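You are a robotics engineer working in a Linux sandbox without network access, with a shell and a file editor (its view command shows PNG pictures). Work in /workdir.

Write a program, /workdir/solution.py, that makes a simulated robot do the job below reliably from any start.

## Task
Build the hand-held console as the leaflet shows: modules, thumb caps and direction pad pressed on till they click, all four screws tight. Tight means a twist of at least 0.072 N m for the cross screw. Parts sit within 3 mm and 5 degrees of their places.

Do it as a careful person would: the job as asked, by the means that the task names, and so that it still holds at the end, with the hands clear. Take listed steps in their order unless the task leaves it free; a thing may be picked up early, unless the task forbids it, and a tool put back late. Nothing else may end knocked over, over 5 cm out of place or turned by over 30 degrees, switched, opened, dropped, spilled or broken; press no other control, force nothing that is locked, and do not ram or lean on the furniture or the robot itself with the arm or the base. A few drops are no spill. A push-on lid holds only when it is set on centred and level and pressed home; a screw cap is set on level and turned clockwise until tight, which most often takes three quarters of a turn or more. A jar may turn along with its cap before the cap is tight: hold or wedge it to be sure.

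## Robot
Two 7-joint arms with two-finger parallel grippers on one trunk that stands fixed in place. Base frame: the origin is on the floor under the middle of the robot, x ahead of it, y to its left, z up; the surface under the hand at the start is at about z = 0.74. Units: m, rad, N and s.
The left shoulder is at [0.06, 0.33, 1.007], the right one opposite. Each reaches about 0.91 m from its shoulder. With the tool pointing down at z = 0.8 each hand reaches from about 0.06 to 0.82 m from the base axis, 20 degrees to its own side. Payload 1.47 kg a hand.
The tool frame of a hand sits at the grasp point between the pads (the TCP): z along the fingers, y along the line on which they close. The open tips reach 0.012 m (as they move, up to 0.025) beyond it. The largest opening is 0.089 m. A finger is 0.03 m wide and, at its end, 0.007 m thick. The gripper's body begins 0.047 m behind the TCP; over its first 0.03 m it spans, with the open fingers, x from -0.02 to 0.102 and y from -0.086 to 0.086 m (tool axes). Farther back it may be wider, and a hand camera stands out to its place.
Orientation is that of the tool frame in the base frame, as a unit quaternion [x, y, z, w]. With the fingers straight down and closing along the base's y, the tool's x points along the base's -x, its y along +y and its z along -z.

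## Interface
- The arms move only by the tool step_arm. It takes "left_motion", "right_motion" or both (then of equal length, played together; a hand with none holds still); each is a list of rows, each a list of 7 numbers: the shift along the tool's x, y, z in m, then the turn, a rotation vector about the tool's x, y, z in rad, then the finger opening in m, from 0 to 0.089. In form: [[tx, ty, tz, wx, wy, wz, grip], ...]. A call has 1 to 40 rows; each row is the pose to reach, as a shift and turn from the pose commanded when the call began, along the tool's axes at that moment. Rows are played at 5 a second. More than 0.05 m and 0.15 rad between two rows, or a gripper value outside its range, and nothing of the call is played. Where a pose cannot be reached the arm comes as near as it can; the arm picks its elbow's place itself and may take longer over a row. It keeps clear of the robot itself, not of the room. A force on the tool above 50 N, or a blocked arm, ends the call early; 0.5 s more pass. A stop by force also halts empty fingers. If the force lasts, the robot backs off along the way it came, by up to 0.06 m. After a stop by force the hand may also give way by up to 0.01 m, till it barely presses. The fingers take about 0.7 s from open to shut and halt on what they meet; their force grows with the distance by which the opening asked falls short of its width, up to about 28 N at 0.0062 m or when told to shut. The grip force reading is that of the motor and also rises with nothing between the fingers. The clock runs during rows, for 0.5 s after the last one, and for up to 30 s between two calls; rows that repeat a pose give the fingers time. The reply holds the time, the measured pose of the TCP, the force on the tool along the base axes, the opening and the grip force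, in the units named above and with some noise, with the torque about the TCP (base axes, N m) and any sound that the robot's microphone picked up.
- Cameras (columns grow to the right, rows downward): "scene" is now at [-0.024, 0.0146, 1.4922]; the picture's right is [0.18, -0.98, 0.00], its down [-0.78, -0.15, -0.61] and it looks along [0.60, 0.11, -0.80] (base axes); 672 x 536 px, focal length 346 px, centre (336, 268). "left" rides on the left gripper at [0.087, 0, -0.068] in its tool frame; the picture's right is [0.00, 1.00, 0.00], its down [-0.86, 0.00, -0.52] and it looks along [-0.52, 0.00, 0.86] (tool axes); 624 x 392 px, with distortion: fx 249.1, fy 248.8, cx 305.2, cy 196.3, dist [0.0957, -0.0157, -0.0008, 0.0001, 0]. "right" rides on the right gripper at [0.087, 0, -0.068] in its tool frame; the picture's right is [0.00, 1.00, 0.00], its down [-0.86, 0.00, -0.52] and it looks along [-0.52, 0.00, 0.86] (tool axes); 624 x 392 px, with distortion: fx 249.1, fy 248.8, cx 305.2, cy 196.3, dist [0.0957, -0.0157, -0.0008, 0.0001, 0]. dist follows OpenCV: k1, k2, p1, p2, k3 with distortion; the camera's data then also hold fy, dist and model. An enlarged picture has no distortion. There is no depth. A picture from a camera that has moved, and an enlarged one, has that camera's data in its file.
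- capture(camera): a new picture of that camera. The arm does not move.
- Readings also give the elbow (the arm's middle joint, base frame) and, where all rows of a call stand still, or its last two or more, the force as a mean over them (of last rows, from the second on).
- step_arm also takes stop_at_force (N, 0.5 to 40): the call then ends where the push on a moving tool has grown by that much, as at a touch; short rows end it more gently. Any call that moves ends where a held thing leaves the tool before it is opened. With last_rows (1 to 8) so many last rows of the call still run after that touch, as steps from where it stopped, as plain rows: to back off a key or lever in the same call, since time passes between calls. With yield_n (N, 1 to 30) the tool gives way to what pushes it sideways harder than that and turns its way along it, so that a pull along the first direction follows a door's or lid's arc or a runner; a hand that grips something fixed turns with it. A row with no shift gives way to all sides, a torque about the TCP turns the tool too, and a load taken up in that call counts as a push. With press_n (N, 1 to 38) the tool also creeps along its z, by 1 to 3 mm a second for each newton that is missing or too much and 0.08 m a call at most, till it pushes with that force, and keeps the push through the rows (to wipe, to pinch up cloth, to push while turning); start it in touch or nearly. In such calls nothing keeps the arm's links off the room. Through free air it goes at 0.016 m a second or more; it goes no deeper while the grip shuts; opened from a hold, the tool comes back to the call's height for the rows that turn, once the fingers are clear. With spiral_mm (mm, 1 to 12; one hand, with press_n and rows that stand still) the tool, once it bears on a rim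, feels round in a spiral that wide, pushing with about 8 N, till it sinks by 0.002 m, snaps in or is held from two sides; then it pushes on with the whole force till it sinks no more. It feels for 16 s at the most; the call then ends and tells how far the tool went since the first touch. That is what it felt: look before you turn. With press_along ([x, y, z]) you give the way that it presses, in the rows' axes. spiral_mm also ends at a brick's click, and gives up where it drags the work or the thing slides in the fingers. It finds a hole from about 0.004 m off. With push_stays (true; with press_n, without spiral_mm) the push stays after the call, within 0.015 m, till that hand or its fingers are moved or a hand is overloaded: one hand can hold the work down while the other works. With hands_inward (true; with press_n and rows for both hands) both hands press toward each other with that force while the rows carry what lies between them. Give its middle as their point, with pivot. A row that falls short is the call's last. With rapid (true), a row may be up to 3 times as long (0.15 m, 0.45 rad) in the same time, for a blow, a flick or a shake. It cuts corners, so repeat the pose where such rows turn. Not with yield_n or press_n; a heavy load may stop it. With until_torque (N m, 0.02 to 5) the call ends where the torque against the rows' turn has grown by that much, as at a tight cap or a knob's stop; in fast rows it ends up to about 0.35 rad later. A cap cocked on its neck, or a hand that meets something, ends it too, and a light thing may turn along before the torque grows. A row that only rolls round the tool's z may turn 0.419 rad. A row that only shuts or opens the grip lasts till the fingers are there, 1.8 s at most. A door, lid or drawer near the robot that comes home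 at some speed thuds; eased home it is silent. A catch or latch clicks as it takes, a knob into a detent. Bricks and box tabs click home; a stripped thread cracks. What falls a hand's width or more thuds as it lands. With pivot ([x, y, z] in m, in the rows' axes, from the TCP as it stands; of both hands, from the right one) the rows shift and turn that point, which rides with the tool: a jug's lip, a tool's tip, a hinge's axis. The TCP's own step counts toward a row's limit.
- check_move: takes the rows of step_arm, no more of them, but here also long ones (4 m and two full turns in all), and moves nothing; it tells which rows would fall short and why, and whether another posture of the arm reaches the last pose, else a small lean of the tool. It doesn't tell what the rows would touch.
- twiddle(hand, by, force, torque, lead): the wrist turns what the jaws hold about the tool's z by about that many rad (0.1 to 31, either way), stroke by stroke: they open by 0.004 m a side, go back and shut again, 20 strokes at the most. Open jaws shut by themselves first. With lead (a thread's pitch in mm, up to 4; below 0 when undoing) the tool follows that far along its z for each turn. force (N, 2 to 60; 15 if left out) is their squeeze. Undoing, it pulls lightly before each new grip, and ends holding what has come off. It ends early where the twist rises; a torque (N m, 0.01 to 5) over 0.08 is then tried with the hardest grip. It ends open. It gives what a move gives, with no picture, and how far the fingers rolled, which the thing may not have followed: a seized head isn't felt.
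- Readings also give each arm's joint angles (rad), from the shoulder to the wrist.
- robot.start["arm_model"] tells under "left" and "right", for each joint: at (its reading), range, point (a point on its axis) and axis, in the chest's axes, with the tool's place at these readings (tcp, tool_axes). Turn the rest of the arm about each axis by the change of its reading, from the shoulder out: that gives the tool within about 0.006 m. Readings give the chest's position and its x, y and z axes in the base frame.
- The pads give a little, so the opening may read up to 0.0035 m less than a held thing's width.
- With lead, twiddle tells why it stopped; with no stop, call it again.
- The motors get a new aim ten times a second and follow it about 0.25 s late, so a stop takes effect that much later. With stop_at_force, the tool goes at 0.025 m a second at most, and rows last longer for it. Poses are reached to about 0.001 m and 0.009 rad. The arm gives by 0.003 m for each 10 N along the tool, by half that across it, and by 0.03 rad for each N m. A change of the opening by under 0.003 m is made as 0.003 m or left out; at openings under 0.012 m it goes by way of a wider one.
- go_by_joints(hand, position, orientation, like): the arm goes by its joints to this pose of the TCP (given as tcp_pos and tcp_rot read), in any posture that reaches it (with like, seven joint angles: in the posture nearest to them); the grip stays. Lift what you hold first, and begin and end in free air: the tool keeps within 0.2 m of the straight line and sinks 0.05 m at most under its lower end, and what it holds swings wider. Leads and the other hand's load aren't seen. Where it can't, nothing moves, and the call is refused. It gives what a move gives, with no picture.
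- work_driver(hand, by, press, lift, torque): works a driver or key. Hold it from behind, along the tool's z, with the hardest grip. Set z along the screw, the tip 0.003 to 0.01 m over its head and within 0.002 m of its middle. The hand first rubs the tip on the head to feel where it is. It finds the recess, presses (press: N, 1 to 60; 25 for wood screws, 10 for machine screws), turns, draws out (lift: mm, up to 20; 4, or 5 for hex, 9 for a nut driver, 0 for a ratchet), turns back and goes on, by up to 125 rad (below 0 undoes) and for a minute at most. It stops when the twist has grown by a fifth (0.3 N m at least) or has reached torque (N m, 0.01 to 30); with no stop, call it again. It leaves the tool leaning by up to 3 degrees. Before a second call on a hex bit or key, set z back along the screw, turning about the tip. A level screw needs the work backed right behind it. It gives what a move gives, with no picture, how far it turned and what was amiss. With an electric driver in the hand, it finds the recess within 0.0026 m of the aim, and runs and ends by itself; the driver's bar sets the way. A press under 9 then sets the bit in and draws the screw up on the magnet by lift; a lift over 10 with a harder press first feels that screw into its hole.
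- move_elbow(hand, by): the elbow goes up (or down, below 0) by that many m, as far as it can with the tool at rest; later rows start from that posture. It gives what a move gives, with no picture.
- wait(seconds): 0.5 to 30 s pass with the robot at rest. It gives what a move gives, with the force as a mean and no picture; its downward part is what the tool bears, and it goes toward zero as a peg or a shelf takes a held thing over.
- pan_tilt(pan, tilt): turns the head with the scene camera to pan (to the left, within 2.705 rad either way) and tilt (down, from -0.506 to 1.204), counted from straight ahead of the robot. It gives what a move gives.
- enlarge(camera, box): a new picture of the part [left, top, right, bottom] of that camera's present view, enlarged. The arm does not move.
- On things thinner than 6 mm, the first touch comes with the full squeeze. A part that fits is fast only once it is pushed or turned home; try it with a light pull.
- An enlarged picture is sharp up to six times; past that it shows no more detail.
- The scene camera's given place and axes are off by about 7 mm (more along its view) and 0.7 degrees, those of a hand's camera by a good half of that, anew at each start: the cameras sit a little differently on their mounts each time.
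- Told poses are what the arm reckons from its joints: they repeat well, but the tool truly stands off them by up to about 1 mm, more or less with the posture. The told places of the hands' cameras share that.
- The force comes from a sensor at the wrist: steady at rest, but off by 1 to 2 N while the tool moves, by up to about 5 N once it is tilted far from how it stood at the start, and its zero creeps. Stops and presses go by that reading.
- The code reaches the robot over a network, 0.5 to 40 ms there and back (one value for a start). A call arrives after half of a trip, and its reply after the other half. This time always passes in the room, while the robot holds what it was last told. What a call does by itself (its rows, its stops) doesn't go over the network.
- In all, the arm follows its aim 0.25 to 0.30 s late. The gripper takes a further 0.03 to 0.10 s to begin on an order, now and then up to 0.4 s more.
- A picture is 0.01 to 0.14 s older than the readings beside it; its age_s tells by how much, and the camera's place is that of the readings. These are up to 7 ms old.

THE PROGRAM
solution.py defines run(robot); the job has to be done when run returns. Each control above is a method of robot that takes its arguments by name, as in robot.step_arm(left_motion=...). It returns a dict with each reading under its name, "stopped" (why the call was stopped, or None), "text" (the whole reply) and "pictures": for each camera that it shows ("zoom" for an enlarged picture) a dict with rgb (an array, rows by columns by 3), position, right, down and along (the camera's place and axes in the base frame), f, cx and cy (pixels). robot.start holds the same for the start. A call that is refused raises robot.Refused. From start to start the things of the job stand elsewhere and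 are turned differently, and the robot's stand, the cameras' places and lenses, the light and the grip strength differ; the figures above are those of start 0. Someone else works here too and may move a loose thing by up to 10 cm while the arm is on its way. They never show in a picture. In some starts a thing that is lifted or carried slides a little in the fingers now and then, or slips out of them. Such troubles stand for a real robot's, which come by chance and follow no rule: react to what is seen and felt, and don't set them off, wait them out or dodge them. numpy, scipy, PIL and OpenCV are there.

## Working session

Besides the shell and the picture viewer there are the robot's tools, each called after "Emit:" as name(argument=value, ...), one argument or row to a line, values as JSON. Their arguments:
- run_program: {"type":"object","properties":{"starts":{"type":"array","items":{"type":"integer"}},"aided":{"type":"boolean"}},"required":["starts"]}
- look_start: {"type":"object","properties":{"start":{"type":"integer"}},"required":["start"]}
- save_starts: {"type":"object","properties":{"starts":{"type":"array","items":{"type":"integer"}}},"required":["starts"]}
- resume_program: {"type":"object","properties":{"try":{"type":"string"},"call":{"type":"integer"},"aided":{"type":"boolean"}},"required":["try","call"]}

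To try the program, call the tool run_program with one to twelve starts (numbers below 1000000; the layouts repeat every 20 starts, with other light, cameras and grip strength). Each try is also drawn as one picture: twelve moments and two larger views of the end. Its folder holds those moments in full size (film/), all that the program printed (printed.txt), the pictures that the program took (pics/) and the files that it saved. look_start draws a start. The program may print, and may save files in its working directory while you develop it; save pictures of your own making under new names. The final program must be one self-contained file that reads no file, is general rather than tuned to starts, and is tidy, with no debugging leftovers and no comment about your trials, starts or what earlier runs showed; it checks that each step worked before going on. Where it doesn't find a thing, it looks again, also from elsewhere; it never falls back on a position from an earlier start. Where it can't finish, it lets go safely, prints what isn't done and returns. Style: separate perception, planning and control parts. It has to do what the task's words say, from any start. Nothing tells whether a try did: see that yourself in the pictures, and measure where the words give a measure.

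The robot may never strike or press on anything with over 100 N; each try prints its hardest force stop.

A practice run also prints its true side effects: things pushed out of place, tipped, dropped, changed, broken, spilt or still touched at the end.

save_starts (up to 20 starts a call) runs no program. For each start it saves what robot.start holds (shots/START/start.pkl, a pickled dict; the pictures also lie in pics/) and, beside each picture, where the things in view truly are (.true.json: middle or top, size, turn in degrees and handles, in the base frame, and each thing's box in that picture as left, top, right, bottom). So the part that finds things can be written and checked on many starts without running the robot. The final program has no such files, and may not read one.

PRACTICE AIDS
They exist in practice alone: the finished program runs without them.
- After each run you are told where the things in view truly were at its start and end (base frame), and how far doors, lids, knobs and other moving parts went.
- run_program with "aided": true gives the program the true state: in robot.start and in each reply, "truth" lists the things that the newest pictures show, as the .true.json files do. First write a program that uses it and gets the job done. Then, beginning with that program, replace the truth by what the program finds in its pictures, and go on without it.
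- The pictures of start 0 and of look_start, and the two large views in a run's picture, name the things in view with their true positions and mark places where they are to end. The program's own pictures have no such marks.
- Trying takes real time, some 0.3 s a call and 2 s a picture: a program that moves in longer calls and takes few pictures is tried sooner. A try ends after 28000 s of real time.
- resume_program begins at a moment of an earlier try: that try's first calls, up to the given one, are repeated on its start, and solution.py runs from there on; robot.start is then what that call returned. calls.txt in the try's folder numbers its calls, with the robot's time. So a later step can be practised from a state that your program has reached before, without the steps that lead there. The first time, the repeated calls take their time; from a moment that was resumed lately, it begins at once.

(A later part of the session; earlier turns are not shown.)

```bash
cd /workdir && cat src/d_survey.py
```

```text
# ======================================================================== perception: finding things

BENCH_LOW, BENCH_HIGH = (0.18, -0.56), (0.98, 0.74)
STEEL_CLARITY = 0.7
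LEVEL, ASKEW = 0.01, 0.25
BANDS = {BATTERY: -26 * MM, LYING_DRIVER: 12 * MM}


def tinted(colours, tint):
    """Which colours, given as shares of the bench's colour, go with a part's tint."""
    red, green, blue = np.moveaxis(colours, -1, 0)
    brightest, dimmest = colours.max(axis=-1), colours.min(axis=-1)
    grey = brightest < 1.22 * dimmest
    return {
        "pale": grey & (blue < 0.985 * green) & (green > 0.8),
        "green": (green > 1.18 * red) & (green > 1.08 * blue),
        "teal": (green > 1.18 * red) & (blue > 1.18 * red) & (green > 0.9 * blue),
        "blue": (blue > 1.2 * red) & (blue > 1.12 * green),
        "red": (red > 1.3 * green) & (green < 1.16 * blue),
        "orange": (red > 1.2 * green) & (green > 1.08 * blue),
        "yellow": (red > 1.25 * blue) & (green > 1.2 * blue) & (red < 1.25 * green),
        "dark": (brightest < 1.3 * dimmest) & (green < 0.86),
        "metal": grey,
    }[tint]


def tint_share(shape, pose, views, bench_colours):
    """The share of the part's top, or of its coloured band, that shows the colour expected of it."""
    steps = np.linspace(-0.42, 0.42, 9)
    spots = np.array([(x, y, 0) for x in steps for y in steps]) * shape.size
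    if shape in BANDS:
        spots[:, 0] = BANDS[shape] + 0.005 * spots[:, 0] / shape.size[0]
    x, y, hx, hy, _, top, is_round = shape.solids.T
    away = np.abs(spots[:, None, :2] - np.c_[x, y])
    over = np.where(is_round > 0, np.linalg.norm(away, axis=2) < 0.9 * hx, (away < np.c_[hx, hy]).all(axis=2))
    spots[:, 2] = (over * top).max(axis=1)
    shares = []
    for view, bench in zip(views, bench_colours):
        pixels = view.project(apply(pose, spots[over.any(axis=1)]))[0]
        pixels = pixels[view.inside(pixels) & ~view.masked(pixels)]
        if len(pixels):
            shares.append(tinted(view.sample(pixels[:, None])[:, 0] / bench, shape.tint))
    return float(np.concatenate(shares).mean()) if shares else 0.0


def enclosed(mask):
    """The mask with its holes filled."""
    outlines, _ = cv2.findContours(mask.astype(np.uint8), cv2.RETR_EXTERNAL, cv2.CHAIN_APPROX_SIMPLE)
    return cv2.drawContours(np.zeros(mask.shape, np.uint8), outlines, -1, 1, cv2.FILLED) > 0


def bench_colour(view):
    """The commonest colour among the plain, nearly grey parts of a picture."""
    pixels = view.image[::6, ::6].reshape(-1, 3)
    grey = pixels[(pixels.max(axis=1) < 1.25 * pixels.min(axis=1)) & (pixels[:, 1] > 0.75 * np.median(pixels[:, 1]))]
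    return np.median(grey if len(grey) else pixels, axis=0)


def rate(shape, result, views):
    """How much a fit looks like the part, from 0 to 1."""
    colour = tint_share(shape, result.pose, views, [bench_colour(view) for view in views])
    return result.quality * float(np.clip(0.3 + colour / 0.5, 0, 1))


def yaws_for(shape, step):
    if shape.period == 0:
        return np.zeros(1)
    return np.linspace(0, shape.period, int(np.ceil(shape.period * shape.radius / (1.5 * step))), endpoint=False)


def leaning_of(shape, astray=False):
    """How far from level the part may lie."""
    return ASKEW if shape is BOARD or (astray and not isinstance(shape, Lying)) else LEVEL


def recognise(shape, views, low, high, bases, step, leaning):
    """Fits of the part with its middle between two corners, each with its rating, the best first."""
    if shape is LYING_SCREW:
        rated = [entry for base in bases for entry in recognise_screw(views, low, high, base)]
    else:
        turns = () if leaning == LEVEL else (turn_x,) if shape is BOARD else (turn_x, turn_y)
        tilts = [np.eye(4)] + [shift(z=-0.004) @ turn(side * 0.28) for turn in turns for side in (-1, 1)]
        places = [entry for base in bases for entry in search(shape, views, low, high, base, step, yaws_for(shape, step))]
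        fits = [settle_fit(shape, place @ tilt, views, 2 * step, leaning)
                for _, place in sorted(places, key=lambda entry: -entry[0])[:12] for tilt in tilts]
        rated = [(rate(shape, result, views), result) for result in fits]
    return sorted(rated, key=lambda entry: -entry[0])


def spots(plan, allowed, count):
    """Places of a screw's size that are full of detail and plain all round, each with a mark, the best first."""
    detail = np.linalg.norm(plan.image - cv2.GaussianBlur(plan.image, (0, 0), 0.5 * MM / plan.step + 1.1), axis=2)
    busy = np.clip((detail - 3 * np.median(detail[plan.valid])) / 6, 0, 1)
    inner, smooth = (cv2.GaussianBlur(busy, (0, 0), spread * MM / plan.step) for spread in (2.5, 1.5))
    radius = 10 * MM / plan.step + 1.7
    ring = [np.roll(smooth, np.round(radius * np.array([np.sin(a), np.cos(a)])).astype(int), (0, 1))
            for a in np.arange(20) * np.pi / 10]
    in_sight = cv2.distanceTransform(np.pad(plan.valid, 1).astype(np.uint8), cv2.DIST_L2, 3)[1:-1, 1:-1] > radius + 1
    mark = (inner - 0.6 * np.sort(ring, axis=0)[-2] - np.mean(ring, axis=0)) * allowed * in_sight
    peaks = (mark == cv2.dilate(mark, np.ones((int(0.012 / plan.step),) * 2, np.uint8))) & (mark > 0.1)
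    return [(float(mark[peaks][k]), plan.points[peaks][k]) for k in np.argsort(-mark[peaks])[:count]]


def recognise_screw(views, low, high, base):
    """Rated fits of a screw. Steel has the bench's colour, so it is first picked out as a small busy spot."""
    plan = Plan(views, low - 0.014, high + 0.014, base + 4 * MM, 0.3 * MM)
    rated = []
    for mark, point in spots(plan, True, 2) if plan.valid.any() else []:
        starts = search(LYING_SCREW, views, point[:2] - 4.5 * MM, point[:2] + 4.5 * MM, base, 0.2 * MM,
                        np.arange(48) * np.pi / 24, 4)
        fits = [settle_fit(LYING_SCREW, start, views, 0.5 * MM) for _, start in starts]
        rated += [(rate(LYING_SCREW, result, views) * min(1.0, mark / 0.35) ** 2, result) for result in fits]
    return rated


def settle_fit(shape, pose, views, doubt, leaning=LEVEL, blockers=()):
    """Fits a part that lies about `doubt` from the given pose."""
    rise = 0.006 if leaning > 0.05 else 0.0012
    swing = 1e-4 if shape.period == 0 else 2 * doubt / shape.radius
    spread = [2 * doubt, 2 * doubt, rise, leaning, leaning, swing]
    pixel = min(np.linalg.norm(view.eye - pose[:3, 3]) / view.focal for view in views)
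    last = max(0.4 * MM, 1.5 * pixel)
    reaches = np.geomspace(max(doubt, last) * (2 if leaning > 0.05 else 1), last, 6 if leaning > 0.05 else 4)
    if not isinstance(shape, Lying):
        return fit(shape, pose, views, spread, reaches, blockers)
    spread = [rise, 2 * doubt, 2 * doubt, min(swing, 0.2), 0.01, 1e-4]
    result = max((fit(shape.body, pose @ shift(x * MM, y * MM) @ shape.own, views, spread, reaches, blockers)
                  for x, y in ((0, 0), (0.5, 0), (-0.5, 0), (0, 0.5), (0, -0.5))), key=lambda r: r.quality)
    middle, axis = result.pose[:3, 3], result.pose[:3, 2]
    result.pose = flat(middle[0], middle[1], middle[2] - shape.own[2, 3], np.arctan2(axis[1], axis[0]))
    result.quality /= STEEL_CLARITY if shape is LYING_SCREW else 1
    return result


def track(shape, pose, views, doubt, blockers=(), rises=(0.0,)):
    """Fits a level part whose place is known to within `doubt` and whose turn is about known."""
    step = max(0.4 * MM, doubt / 12)
    swing = 0 if shape.period == 0 else min(0.3, doubt / shape.radius)
    yaws = yaw_of(pose) + np.linspace(-swing, swing, 2 * int(swing * shape.radius / (2 * step)) + 1)
    found = [entry for rise in rises
             for entry in search(shape, views, pose[:2, 3] - doubt, pose[:2, 3] + doubt, pose[2, 3] + rise, step, yaws, 2)]
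    starts = [pose] + [start for _, start in sorted(found, key=lambda entry: -entry[0])[:3]]
    fits = [settle_fit(shape, start, views, 2 * step, blockers=blockers) for start in starts]
    return max(fits, key=lambda result: result.quality)


def best_turn(shape, pose, views, wide, doubt, leaning):
    """The best fit among the turns at which the part looks nearly the same, with its rating.

    Colours are judged in the `wide` views, which also show the bench.
    """
    count = 1 if shape.period < 6 else 4 if shape is PROCESSOR else 2
    fits = [settle_fit(shape, pose @ turn_z(2 * np.pi * k / count), views, doubt, leaning) for k in range(count)]
    return max(((rate(shape, result, wide), result) for result in fits), key=lambda entry: entry[0])


def held_fit(shape, hold, tool, views):
    """Fits a part that is held about as `hold` says; it may have slid or swung between the pads.

    A screw is too small to show how far off it is, so it is taken to lie as deep in the fingers as before.
    """
    def best_of(held, moves, depth, lean, reach):
        spread = [0.002, 0.002, depth, lean, lean, 1e-4 if shape.period == 0 else 0.05]
        reaches = [r * MM for r in (4, 2.5, 1.5, 0.8, 0.5, 0.3) if r <= reach]
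        return max((fit(shape, tool @ move @ held, views, spread, reaches) for move in moves), key=lambda r: r.quality)
    shape, own = shape.body, shape.own
    large = shape in (BACK, BOARD, SCREEN, FRONT)
    enough, gain, depth, reach = (0.85, 0.02, 3 * MM, 4) if large else (0.72, 0.08, 1.5 * MM, 2.5)
    pads = shift(z=0.02)
    nudges = [shift(x * MM, y * MM) for x, y in ((0, 0), (1.2, 0), (-1.2, 0), (0, 0.8), (0, -0.8))]
    swings = [turn_y(pitch) for pitch in (0, 0.1, -0.1)]
    swings += [turn(angle) for turn in (turn_x, turn_y) for angle in (0.045, -0.045) if large]
    slides = [shift(x * MM, 0, z * MM) @ pads @ swing @ inverse(pads)
              for x in (0, 3, -3, 6, -6) for z in (0, 3) for swing in swings]
    held = hold @ own
    best = best_of(held, nudges, 0.4 * MM, 0.03, 2.5)
    while best.quality < enough:
        result = best_of(held, slides, depth, 0.06, reach)
        if result.quality < best.quality + gain:
            break
        best, held = result, inverse(tool) @ result.pose
    if shape is SCREW:
        sight = unit(best.pose[:3, 3] - views[0].eye)
        best.pose[:3, 3] -= sight * (tool[:3, 2] @ (best.pose - tool @ hold @ own)[:3, 3]) / (tool[:3, 2] @ sight)
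    best.pose = best.pose @ inverse(own)
    return best


def seated_fit(shape, seat, views, blockers, slack):
    """Fits a part that ought to be in its seat, or up to `slack` over it; a screw may stand a little askew there."""
    leaning, swing = 0.08 if shape is SCREW else 0.03, 1e-4 if shape.period == 0 else 0.05
    starts = ([shift(z=z) for z in np.arange(0, slack, 1.5 * MM)]
              + [shift(x * MM, y * MM) for x, y in ((1.5, 0), (-1.5, 0), (0, 1.5), (0, -1.5))])
    return max((fit(shape, seat @ start, views, [0.003, 0.003, 0.001, leaning, leaning, swing],
                    np.array([2, 1.2, 0.7, 0.4]) * MM, blockers) for start in starts), key=lambda result: result.quality)


def tip_contrast(pose, views):
    """How much darker the screwdriver's black tip looks than the steel behind it, from -1 to 1."""
    contrasts = []
    for view in views:
        facing = spun(pose, view.eye - pose[:3, 3])
        pixels = view.project(apply(facing, np.array([[(2.8 * np.cos(a), 2.8 * np.sin(a), z) for a in (-0.7, 0, 0.7)]
                                                      for z in (-93, -90.5, -85, -81)]) * MM))[0]
        if view.inside(pixels).all():
            black, steel = view.sample(pixels).max(axis=2).reshape(2, -1).mean(axis=1)
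            contrasts.append((steel - black) / (steel + black))
    return float(np.mean(contrasts)) if contrasts else 0.0


def blade_fit(pose, views, doubt, swinging):
    """Fits the screwdriver by its blade, seen from behind. It is either shifted, or swung about its handle."""
    pivot = shift(z=0.07)
    play = doubt + 1.5 * MM
    spread = [play, play, 0.3 * MM] + [play / 0.17 if swinging else 0.002] * 2 + [1e-4]
    starts = [pose @ (pivot @ turn_y(-x / 0.17) @ turn_x(y / 0.17) @ inverse(pivot) if swinging else shift(x, y))
              for x in np.arange(-doubt, doubt + 1e-6, 1.5 * MM) for y in (0, -2.5 * MM, 2.5 * MM)]
    fits = [fit(BLADE, start, views, spread, np.array([1.5, 1, 0.6, 0.4]) * MM) for start in starts]
    tip = shift(z=DRIVER_TIP)
    return max(fits, key=lambda result: result.quality + 2 * tip_contrast(result.pose, views)
               - 20 * np.linalg.norm((result.pose @ tip - pose @ tip)[:3, 3]))


def bounds(shape, pose, margin):
    """The corners of a box round the part."""
    signs = np.array(list(itertools.product((-0.5, 0.5), (-0.5, 0.5), (0, 1))))
    return apply(pose, signs * (shape.size + [2 * margin, 2 * margin, 0]))


def square_round(pose, reach):
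    return pose[:3, 3] + reach * np.array([(1, 1, 0), (1, -1, 0), (-1, 1, 0), (-1, -1, 0)])


class Clutter:
    """What lies round a part, from close pictures: sharp edges and colours that are not its own."""

    def __init__(self, views, shape, pose, height):
        reach = shape.radius + 0.03
        self.plan = plan = Plan(views, pose[:2, 3] - reach, pose[:2, 3] + reach, height + 0.004, 0.5 * MM)
        detail = np.linalg.norm(plan.image - cv2.GaussianBlur(plan.image, (0, 0), 1.5), axis=2)
        colours = plan.image / np.median([bench_colour(view) for view in views], axis=0)
        seen = cv2.erode(plan.valid.astype(np.uint8), disc(9)) > 0
        busy = (detail > max(5.0, 4.5 * np.median(detail[seen]))) | (colours.max(axis=2) > 1.3 * colours.min(axis=2))
        busy &= seen & ~plan.covered_by(shape, pose, 2.5 * MM)
        self.busy = cv2.morphologyEx(busy.astype(np.uint8), cv2.MORPH_CLOSE, disc(9))

    def share(self, points):
        return float(self.busy[self.plan.cells(points)].mean())


class Found:
    """A loose part where it was seen, with what lies round it."""

    def __init__(self, shape, pose, clutter=None):
        self.shape, self.pose, self.clutter = shape, pose, clutter


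class Survey:
    """The bench from above: where it is bare, where the leaflet stands and where parts may lie."""

    def __init__(self, views, height, low=BENCH_LOW, high=BENCH_HIGH, step=1.2 * MM):
        self.views, self.height = views, height
        self.plan = plan = Plan(views, low, high, height + 0.004, step)
        xx, yy, _ = plan.tensor()
        edge = np.sqrt(xx + yy)
        colours = plan.image / np.median([bench_colour(view) for view in views], axis=0)
        odd = (colours.max(axis=2) > 1.2 * colours.min(axis=2)) | (colours[..., 1] < 0.66)
        busy = (edge > max(3.2, 5 * np.median(edge[plan.valid]))) | odd | ~plan.valid
        busy = cv2.morphologyEx(busy.astype(np.uint8), cv2.MORPH_CLOSE, disc(0.009 / step))
        _, labels, stats, _ = cv2.connectedComponentsWithStats(1 - busy, connectivity=4)
        self.bare = labels == 1 + np.argmax(stats[1:, cv2.CC_STAT_AREA]) if len(stats) > 1 else labels < 0
        self.colours = colours

    def leaflet(self):
        found = search(LEAFLET, self.views, (0.68, -0.25), (0.96, 0.4), self.height, 2 * MM,
                       np.radians(np.arange(-4, 4.1, 0.5)), 1)
        return found[0][1] if found and found[0][0] > 0.25 else None

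    def front_edge(self):
        middle = np.abs(self.plan.points[:, 0, 1]) < 0.2
        return float(self.plan.points[0, np.argmax(self.bare[middle].mean(axis=0) > 0.5), 0])

    def covered_by(self, shape, pose, margin):
        return self.plan.covered_by(shape, pose, margin)

    def apartness(self, shape, pose):
        """The share of bare bench in a band round the part."""
        band = self.covered_by(shape, pose, 11 * MM) & ~self.covered_by(shape, pose, 6 * MM)
        return float(self.bare[band].mean()) if band.any() else 0.0

    def room(self, without=(), with_parts=(), margin=6 * MM):
        """For each cell the distance to the nearest thing, leaving some parts out and adding others."""
        bare = self.bare.copy()
        for shape, pose in without:
            bare |= self.covered_by(shape, pose, margin)
        for shape, pose in with_parts:
            bare &= ~self.covered_by(shape, pose, 0)
        return cv2.distanceTransform(bare.astype(np.uint8), cv2.DIST_L2, 5) * self.plan.step

    def windows(self, shape, allowed):
        """Boxes in which the part's middle may lie."""
        step = self.plan.step
        narrow = shape.size[:2].min()
        filled = cv2.erode((~self.bare & self.plan.valid).astype(np.uint8), disc(0.55 * narrow / step)) > 0
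        tint = (tinted(self.colours, shape.tint) & ~self.bare).astype(np.float32)
        around = int(2 * shape.radius * (1 if shape in BANDS else 0.5) / step) | 1
        share = cv2.blur(tint, (around, around))
        likely = filled & allowed & (share > (0.02 if shape in BANDS else 0.12))
        if shape is SCREEN:
            likely &= ~enclosed(tinted(self.colours, FRONT.tint))
        if shape is LYING_DRIVER:
            likely = allowed & (cv2.morphologyEx(tint, cv2.MORPH_OPEN, disc(0.013 / step)) > 0)
        _, _, stats, _ = cv2.connectedComponentsWithStats(likely.astype(np.uint8))
        boxes = [(self.plan.low + step * (s[:2] - 5), self.plan.low + step * (s[:2] + s[2:4] + 5)) for s in stats[1:]]
        return [b for b in boxes if np.prod(b[1] - b[0]) < max(0.012, 12 * shape.size[0] * shape.size[1])]

    def specks(self, allowed):
        """Small grey spots full of edges, as a screw is, the likeliest first."""
        step = self.plan.step
        coloured = (self.colours.max(axis=2) > 1.25 * self.colours.min(axis=2)) & self.plan.valid
        dark = cv2.blur(self.colours[..., 1], (7, 7)) < 0.74
        grey = cv2.dilate((coloured | dark).astype(np.uint8), disc(0.009 / step)) == 0
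        return [(mark, flat(*point[:2], self.height, 0)) for mark, point in spots(self.plan, allowed & grey, 8)]

    def candidates(self, shape, allowed):
        """Poses at which the part seems to lie, each with its rating, the best first."""
        if shape is LYING_SCREW:
            return self.specks(allowed)
        step = float(np.clip(shape.radius / 45, 0.8 * MM, 2.5 * MM))
        rated = []
        for low, high in self.windows(shape, allowed):
            views = [view for view in self.views if view.inside(view.project(
                np.array([(x, y, self.height) for x in np.linspace(low[0], high[0], 3) + [-shape.radius, 0, shape.radius]
                          for y in np.linspace(low[1], high[1], 3) + [-shape.radius, 0, shape.radius]]))[0]).any()]
            if views:
                rated += recognise(shape, views, low, high, self.height + shape.rests, step, leaning_of(shape))
        kept = []
        for rating, result in sorted(rated, key=lambda entry: -entry[0]):
            if rating > 0.25 and all(apart(result.pose, pose) > 0.4 * shape.size[:2].min() for _, pose in kept):
                kept.append((rating * min(1.0, 0.55 + 0.6 * self.apartness(shape, result.pose)), result.pose))
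        return sorted(kept, key=lambda entry: -entry[0])
```

```bash
cd /workdir && cat src/a_geometry.py src/b_models.py
```

```text
"""Builds the hand-held console of the leaflet with a two-armed robot.

Parts of this file: geometry, part models, perception, planning, control and the job itself.
Lengths are in metres, except in the part models, which are written in millimetres.
"""
import itertools

import cv2
import numpy as np
from scipy.optimize import least_squares
from scipy.spatial.transform import Rotation

# ======================================================================== geometry

MM = 0.001
UP = np.array([0.0, 0.0, 1.0])


def unit(v):
    v = np.asarray(v, float)
    return v / np.maximum(np.linalg.norm(v, axis=-1, keepdims=True), 1e-12)


def wrap(angle, period=2 * np.pi):
    return (angle + period / 2) % period - period / 2


def rotation(axis, angle):
    x, y, z = axis
    k = np.array([[0, -z, y], [z, 0, -x], [-y, x, 0]])
    return np.eye(3) + np.sin(angle) * k + (1 - np.cos(angle)) * (k @ k)


def frame(rot=None, pos=(0, 0, 0)):
    t = np.eye(4)
    t[:3, :3] = np.eye(3) if rot is None else rot
    t[:3, 3] = pos
    return t


def shift(x=0.0, y=0.0, z=0.0):
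    return frame(None, (x, y, z))


def turn_x(angle):
    return frame(rotation((1, 0, 0), angle))


def turn_y(angle):
    return frame(rotation((0, 1, 0), angle))


def turn_z(angle):
    return frame(rotation((0, 0, 1), angle))


def flat(x, y, z, yaw):
    return shift(x, y, z) @ turn_z(yaw)


def twist(six):
    """The frame given by a shift and a rotation vector."""
    return frame(Rotation.from_rotvec(six[3:]).as_matrix(), six[:3])


def untwist(t):
    return np.r_[t[:3, 3], Rotation.from_matrix(t[:3, :3]).as_rotvec()]


def inverse(t):
    return frame(t[:3, :3].T, -t[:3, :3].T @ t[:3, 3])


def apply(t, points):
    return np.asarray(points, float) @ t[:3, :3].T + t[:3, 3]


def yaw_of(t):
    return float(np.arctan2(t[1, 0], t[0, 0]))


def tilt_of(t):
    return float(np.arccos(np.clip(t[2, 2], -1, 1)))


def levelled(t):
    return flat(*t[:3, 3], yaw_of(t))


def spun(pose, toward):
    """The pose turned about its own z until its x points as near as can be along the given direction."""
    x, y, _ = np.asarray(toward) @ pose[:3, :3]
    return pose @ turn_z(np.arctan2(y, x))


def apart(a, b):
    """Distance between two frames in the plane of the bench."""
    return float(np.linalg.norm(a[:2, 3] - b[:2, 3]))


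# ======================================================================== part models
# A part's frame has its origin in the middle of its underside. In the finished console x points to
# the player's right and y away from the player.

ALWAYS, OUTWARD, INWARD = 0, 1, -1


def outline_line(a, b, z, seen=ALWAYS, weight=1.0):
    """Points on a level edge from a to b, whose outside lies to the right."""
    a, b = np.array(a, float), np.array(b, float)
    length = np.linalg.norm(b - a)
    count = int(np.clip(length / 2.0, 2, 26))
    margin = min(0.25, 1.5 / length)
    along = unit(b - a)
    return [(*(a + s * (b - a)), z, along[1], -along[0], seen, weight)
            for s in np.linspace(margin, 1 - margin, count)]


def outline_polygon(corners, z, seen=ALWAYS, weight=1.0):
    return [point for a, b in zip(corners, corners[1:] + corners[:1])
            for point in outline_line(a, b, z, seen, weight)]


def outline_rect(x, y, length, width, z, seen=ALWAYS, weight=1.0):
    corners = [(x + sx * length / 2, y + sy * width / 2) for sx, sy in ((-1, -1), (1, -1), (1, 1), (-1, 1))]
    return outline_polygon(corners, z, seen, weight)


def outline_circle(x, y, diameter, z, seen=ALWAYS, weight=1.0, least=10):
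    angles = np.linspace(0, 2 * np.pi, int(np.clip(diameter * 1.6, least, 40)), endpoint=False)
    return [(x + diameter / 2 * np.cos(a), y + diameter / 2 * np.sin(a), z, np.cos(a), np.sin(a), seen, weight)
            for a in angles]


def cutout(outline, *measures, top=28, bottom=25):
    """The rims of an opening in a plate. Where the opening's wall is in sight, its lower rim is the clear one."""
    return outline(*measures, top, ALWAYS, 0.3) + outline(*measures, top, OUTWARD) + outline(*measures, bottom, INWARD)


def box(x, y, length, width, bottom, top):
    return x, y, length / 2, width / 2, bottom, top, 0


def cylinder(x, y, diameter, bottom, top):
    return x, y, diameter / 2, diameter / 2, bottom, top, 1


def both_sides(make, places):
    return [item for x, y in places for side in (-1, 1) for item in make(side * x, y)]


class Shape:
    """The visible edges and the solid blocks of a part, with what helps to recognise it.

    `body` is the shape that is fitted in free space, and `own` its pose in this one's frame.
    """

    def __init__(self, name, size, edges, solids, period=2 * np.pi, tint=None, rests=(0,), hides_edges=True):
        edges = np.array(edges, float)
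        self.name = name
        self.size = np.array(size) * MM
        self.radius = float(np.hypot(*self.size[:2]) / 2)
        self.points = edges[:, :3] * MM
        self.normals = np.c_[edges[:, 3:5], np.zeros(len(edges))]
        self.tangents = np.cross(UP, self.normals)
        self.seen = edges[:, 5]
        self.weights = edges[:, 6]
        self.solids = np.array(solids, float) * ([MM] * 6 + [1])
        self.shields = self.solids if hides_edges else []
        self.period = period
        self.tint = tint
        self.rests = np.array(rests) * MM
        self.body, self.own = self, np.eye(4)

    def edges(self, pose, eye):
        """Edge points and their directions in the base frame, and which of them face the eye."""
        points = apply(pose, self.points)
        facing = np.sum(unit(eye - points) * (self.normals @ pose[:3, :3].T), axis=1)
        return points, self.tangents @ pose[:3, :3].T, (self.seen == ALWAYS) | (facing * self.seen > 0.2)


SCREW_HOLES = [(sx * 110.65, sy * 45.65) for sx, sy in ((-1, -1), (1, 1), (1, -1), (-1, 1))]
CORNERS = [(110.65, -45.65), (110.65, 45.65)]
STUDS = [(94, -22), (94, 30), (20, -22), (20, 33)]
SCREEN_POSTS = list(itertools.product((-47.5, 47.5), (-26.5, 26.5)))
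BUTTONS = [(86, -8.4), (86, -23.6), (78.4, -16), (93.6, -16)]

BACK = Shape(
    "back shell", (240, 110, 39),
    outline_rect(0, 0, 240.2, 110.1, 14) + outline_rect(0, 0, 234.1, 104.1, 13.8)
    + both_sides(lambda x, y: outline_rect(x, y, 5.2, 5.2, 39.1, weight=2), CORNERS)
    + both_sides(lambda x, y: outline_circle(x, y, 6.85, 13), STUDS)
    + both_sides(lambda x, y: outline_circle(x, y, 32, 6.6, weight=0.3), [(57.5, -31)])
    + outline_rect(0, 7, 64.6, 40, 7, weight=0.3),
    [box(0, 0, 240, 110, 0, 3), box(0, -53.5, 240, 3, 0, 14), box(0, 53.5, 240, 3, 0, 14),
     box(-118.5, 0, 3, 110, 0, 14), box(118.5, 0, 3, 110, 0, 14)]
    + both_sides(lambda x, y: [box(x, y, 12, 12, 0, 39)], CORNERS)
    + both_sides(lambda x, y: [cylinder(x, y, 7, 0, 13)], STUDS + [(64, 4)]),
    tint="pale")

BOARD = Shape(
    "main board", (204, 64, 32),
    outline_rect(0, 0, 204, 64.1, 1.5)
    + both_sides(lambda x, y: outline_circle(x, y, 4.5, 1.7, weight=2), [(64, 0)])
    + outline_rect(-23.75, 17, 37.2, 4.9, 8.6) + outline_rect(-23.75, -17, 37.2, 4.9, 8.6)
    + outline_rect(33.15, 14, 21.9, 4.9, 8.6) + outline_rect(33.15, -14, 21.9, 4.9, 8.6)
    + outline_rect(7.95, 0, 13.9, 25.8, 11.1)
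    + both_sides(lambda x, y: outline_rect(x, y, 15.9, 15.7, 13.6), [(86, 19)])
    + outline_circle(-86, -16, 18.1, 10.1) + outline_circle(-86, -16, 10, 22.1)
    + outline_circle(86, -16, 28.6, 1.7, OUTWARD)
    + [point for x, y in BUTTONS for point in outline_circle(x, y, 8.5, 32.1)],
    [box(0, 0, 204, 64, 0, 1.6), box(7.95, 0, 14, 26, 1.6, 11), cylinder(86, -16, 28.6, 1.6, 28),
     cylinder(-86, -16, 18, 1.6, 10), cylinder(-86, -16, 10, 1.6, 22)]
    + [box(x, side * y, length, 4.9, 1.6, 8.6) for x, y, length in ((-23.75, 17, 37.2), (33.15, 14, 21.9))
       for side in (-1, 1)]
    + [cylinder(x, y, 8.5, 28, 32) for x, y in BUTTONS]
    + both_sides(lambda x, y: [box(x, y, 16, 16, 1.6, 13.6), cylinder(x, y, 4, 13, 31)], [(86, 19)])
    + [box(x, y, 9, 9, 1.6, 24.5) for x, y in SCREEN_POSTS],
    tint="green", rests=(14, 0))

FRONT = Shape(
    "front shell", (240, 110, 28),
    outline_rect(0, 0, 240.2, 109.9, 28) + cutout(outline_rect, 0, 4, 94.2, 54.1)
    + both_sides(lambda x, y: cutout(outline_circle, x, y, 31), [(86, -12)])
    + both_sides(lambda x, y: cutout(outline_circle, x, y, 21.7), [(86, 23)])
    + both_sides(lambda x, y: outline_circle(x, y, 5.5, 28.2, weight=2), CORNERS),
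    [box(0, -39, 240, 32, 0, 28), box(0, 43, 240, 24, 0, 28), box(-83.5, 0, 73, 110, 0, 28),
     box(83.5, 0, 73, 110, 0, 28)],
    tint="teal", hides_edges=False)

SCREEN = Shape(
    "screen", (100, 58, 6),
    outline_rect(0, 0, 99.2, 57.4, 6.1) + outline_rect(0, 0, 99.8, 58, 0, OUTWARD, 0.5),
    [box(0, 0, 100, 58, 0, 6)], period=np.pi, tint="dark", rests=(14, 0))

BATTERY = Shape(
    "battery", (60, 36, 9.4),
    outline_rect(0, 0, 58, 34.8, 9.4) + outline_rect(0, 0, 59.9, 36, 0, OUTWARD, 0.5)
    + outline_line((-21.6, -17), (-21.6, 17), 9.4, weight=0.5),
    [box(0, 0, 60, 36, 0, 9)], tint="yellow")

SPEAKER = Shape(
    "speaker", (28, 28, 8.6),
    outline_circle(0, 0, 27.9, 8.6) + outline_circle(0, 0, 24.8, 8.6, weight=0.5),
    [cylinder(0, 0, 28, 0, 8.6)], period=0, tint="dark")

PROCESSOR = Shape(
    "processor module", (40, 40, 15),
    outline_rect(0, 0, 40, 40, 7.6) + outline_rect(0, -17.6, 10.1, 3.15, 7.7, weight=2)
    + [point for fin in np.linspace(-9.475, 9.475, 6) for x in (fin - 0.525, fin + 0.525)
       for point in outline_line((x, -10), (x, 10), 14.6, weight=0.3)],
    [box(0, 0, 40, 40, 6, 7.6), box(0, 0, 20, 20, 7.6, 14.6)], tint="blue")

AMPLIFIER = Shape(
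    "amplifier module", (24, 34, 15),
    outline_rect(0, 0, 24, 34, 7.6) + outline_rect(0, -14.6, 10.1, 3.15, 7.7, weight=2)
    + both_sides(lambda x, y: outline_circle(x, y, 6.9, 14.4), [(4.4, 3)]),
    [box(0, 0, 24, 34, 6, 7.6)] + both_sides(lambda x, y: [cylinder(x, y, 6.9, 7.6, 14.4)], [(4.4, 3)]),
    tint="red")

CAP = Shape(
    "thumb cap", (19, 19, 15),
    outline_circle(0, 0, 19, 15) + outline_circle(0, 0, 14.8, 0, OUTWARD, 0.5),
    [cylinder(0, 0, 19, 12.5, 15), cylinder(0, 0, 14.8, 0, 13)], period=0, tint="dark")

PAD = Shape(
    "direction pad", (27, 27, 14),
    [point for k in range(4) for a, b, z in (((4.3, -4.3), (13.5, -4.3), 14), ((13.5, -4.3), (13.5, 4.3), 13.4),
                                            ((13.5, 4.3), (4.3, 4.3), 14))
     for point in outline_line(*apply(turn_z(k * np.pi / 2), [(*a, 0), (*b, 0)])[:, :2], z)],
    [box(0, 0, 27, 8.6, 6, 13.6), box(0, 0, 8.6, 27, 6, 13.6), cylinder(0, 0, 16.5, 0, 6)],
    period=np.pi / 2, tint="orange")

LEAFLET_LEAN = np.radians(28)
LEAFLET = Shape(
    "leaflet", (60, 420, 260),
    [point for y in (-210, -105, 0, 105) for point in outline_line((0, y), (0, y + 105), 0)]
    + [(z * np.tan(LEAFLET_LEAN), side * 210, z, 0, side, ALWAYS, 4) for z in (6, 12, 18, 24) for side in (-1, 1)],
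    [box(75, 0, 150, 430, 0, 300)])


class Turned(Shape):
    """A round thing about its own z. Its flanks, given as heights and radii, show as outlines from any side."""

    def __init__(self, name, size, rims, flanks, spacing, solids):
        super().__init__(name, size, rims, solids, period=0)
        self.flanks = np.array([(z, r0 + (z - z0) * (r1 - r0) / (z1 - z0), (r1 - r0) / (z1 - z0))
                                for flank in flanks for (z0, r0), (z1, r1) in zip(flank, flank[1:])
                                for z in np.arange(z0 + min(spacing, z1 - z0) / 2, z1, spacing)]) * [MM, MM, 1]
        self.weights = np.r_[self.weights, np.ones(2 * len(self.flanks))]

    def edges(self, pose, eye):
        points, tangents, visible = super().edges(pose, eye)
        x, y, z = apply(inverse(pose), eye)
        heights, radii, slopes = np.tile(self.flanks, (2, 1)).T
        grazing = (radii + slopes * (z - heights)) / max(np.hypot(x, y), 1e-6)
        angles = np.arctan2(y, x) + np.repeat((-1, 1), len(self.flanks)) * np.arccos(np.clip(grazing, -1, 1))
        outward = np.c_[np.cos(angles), np.sin(angles), np.zeros(len(angles))]
        return (np.r_[points, apply(pose, outward * radii[:, None] + heights[:, None] * UP)],
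                np.r_[tangents, unit(UP + slopes[:, None] * outward) @ pose[:3, :3].T],
                np.r_[visible, np.abs(grazing) < 0.95])


class Lying(Shape):
    """A round thing at rest on the bench, seen from above: a level shape whose x runs from its tip to its back."""

    def __init__(self, turned, own, size, solids, tint):
        points, tangents, visible = turned.edges(own, UP)
        visible &= ~hidden(points, UP, turned.solids, own)
        rows = [(*point / MM, *unit(np.cross(tangent, UP))[:2], ALWAYS, 1)
                for point, tangent in zip(points[visible], tangents[visible])]
        super().__init__(turned.name, size, rows, solids, tint=tint)
        self.body, self.own = turned, own


def finger_reach(width):
    """How far the finger tips stand beyond the TCP at this opening."""
    return float(np.sqrt(0.055 ** 2 - (width / 2 - 0.009) ** 2) - 0.030)


def gripper_solids(width):
    """The fingers and their links in the tool frame."""
    half, tip = width / 2 / MM, finger_reach(width) / MM
    solids = [solid for side in (-1, 1) for solid in (
        box(0, side * (half + 3.5), 31, 8, tip - 38, tip + 0.5),
        box(0, side * (half + 10.5), 19, 8, tip - 48, tip - 8.5),
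        box(0, side * (half / 2 + 28), 30, half + 50, -50, tip - 42))]
    return np.array(solids, float) * ([MM] * 6 + [1])


def hidden(points, eye, solids, pose, inset=0.4 * MM):
    """Which points lie behind one of the solids, seen from the eye."""
    local = inverse(pose)
    start = apply(local, points)[:, None]
    ray = apply(local, eye) - start
    ray = np.where(np.abs(ray) < 1e-9, 1e-9, ray)
    centre = np.c_[solids[:, :2], solids[:, 4:6].mean(axis=1)]
    half = np.c_[solids[:, 2:4], (solids[:, 5] - solids[:, 4]) / 2] - inset
    ends = np.sort([(centre - half - start) / ray, (centre + half - start) / ray], axis=0)
    enter, leave = np.maximum(ends[0].max(axis=2), 0), np.minimum(ends[1].min(axis=2), 1)
    offset, level = (start - centre)[..., :2], ray[..., :2]
    nearest = np.clip(-(offset * level).sum(axis=2) / (level ** 2).sum(axis=2), enter, leave)
    through_round = np.linalg.norm(offset + nearest[..., None] * level, axis=2) < half[:, 0]
    return ((enter < leave) & ((solids[:, 6] == 0) | through_round)).any(axis=1)


def clearance(points, solids, pose):
    """The least distance from the points to the solids; below zero inside."""
    local = apply(inverse(pose), points)[:, None]
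    side = np.abs(local[..., :2] - solids[:, :2])
    gap_box = side - solids[:, 2:4]
    gap_box = np.linalg.norm(np.maximum(gap_box, 0), axis=2) + np.minimum(gap_box.max(axis=2), 0)
    gap = np.where(solids[:, 6] > 0, np.linalg.norm(side, axis=2) - solids[:, 2], gap_box)
    rise = np.maximum(local[..., 2] - solids[:, 5], solids[:, 4] - local[..., 2])
    return float((np.hypot(np.maximum(gap, 0), np.maximum(rise, 0)) + np.minimum(np.maximum(gap, rise), 0)).min())


SCREW_TIP, SCREW_TOP = -9.5 * MM, 2.5 * MM
SCREW = Turned(
    "screw", (9, 9, 12),
    outline_circle(0, 0, 8.9, -1.5, OUTWARD, least=20) + outline_circle(0, 0, 8.9, 1.1, OUTWARD, least=20)
    + outline_circle(0, 0, 7.35, 2.5, weight=0.5, least=20) + outline_circle(0, 0, 5.7, 2.5, weight=0.5, least=20)
    + outline_circle(0, 0, 3.4, -9.5, OUTWARD, 0.7),
    [[(-8.4, 2.35), (-2.8, 2.35)], [(-1.55, 4.45), (1.2, 4.45)]], 0.75, [cylinder(0, 0, 8.6, -1.5, 2.2)])
LYING_SCREW = Lying(SCREW, shift(z=4.74 * MM) @ turn_y(np.radians(71.3)), (20, 9, 9), [box(-3.5, 0, 13, 9, 0, 9)],
                    "metal")

DRIVER_TIP = -103.3 * MM
BLADE_RIM = outline_circle(0, 0, 6, -87.7, OUTWARD, 3, least=20)
BLADE_FLANKS = [[(-103, 1.2), (-101.5, 2.4), (-99, 2.9), (-88, 2.9)], [(-87, 3), (-6, 3)]]
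HANDLE_FLANK = [(0, 10), (1.5, 11.8), (4.5, 13), (9, 13.1), (15, 12.3), (23, 12.5), (30, 13.8), (40, 15.5), (50, 16.2),
                (86, 16.5), (92, 16.2), (96, 15), (99, 12.3), (101, 8.5)]
DRIVER_SOLIDS = [cylinder(0, 0, 5.6, -98, 0), cylinder(0, 0, 23.6, 2, 36), cylinder(0, 0, 29.5, 38, 93)]
BLADE = Turned("blade", (6, 6, 103), BLADE_RIM, BLADE_FLANKS, 2.5, DRIVER_SOLIDS)
DRIVER = Turned(
    "screwdriver", (33, 33, 205),
    BLADE_RIM + outline_circle(0, 0, 24.6, 23.4, OUTWARD) + outline_circle(0, 0, 32, 85.7, OUTWARD),
    BLADE_FLANKS + [HANDLE_FLANK], 2.5, DRIVER_SOLIDS)
LYING_DRIVER = Lying(DRIVER, shift(z=11.3 * MM) @ turn_y(np.radians(86.3)), (205, 33, 32),
                     [box(-52, 0, 100, 6, 0, 14), box(50, 0, 104, 32, 0, 31)], "yellow")
```

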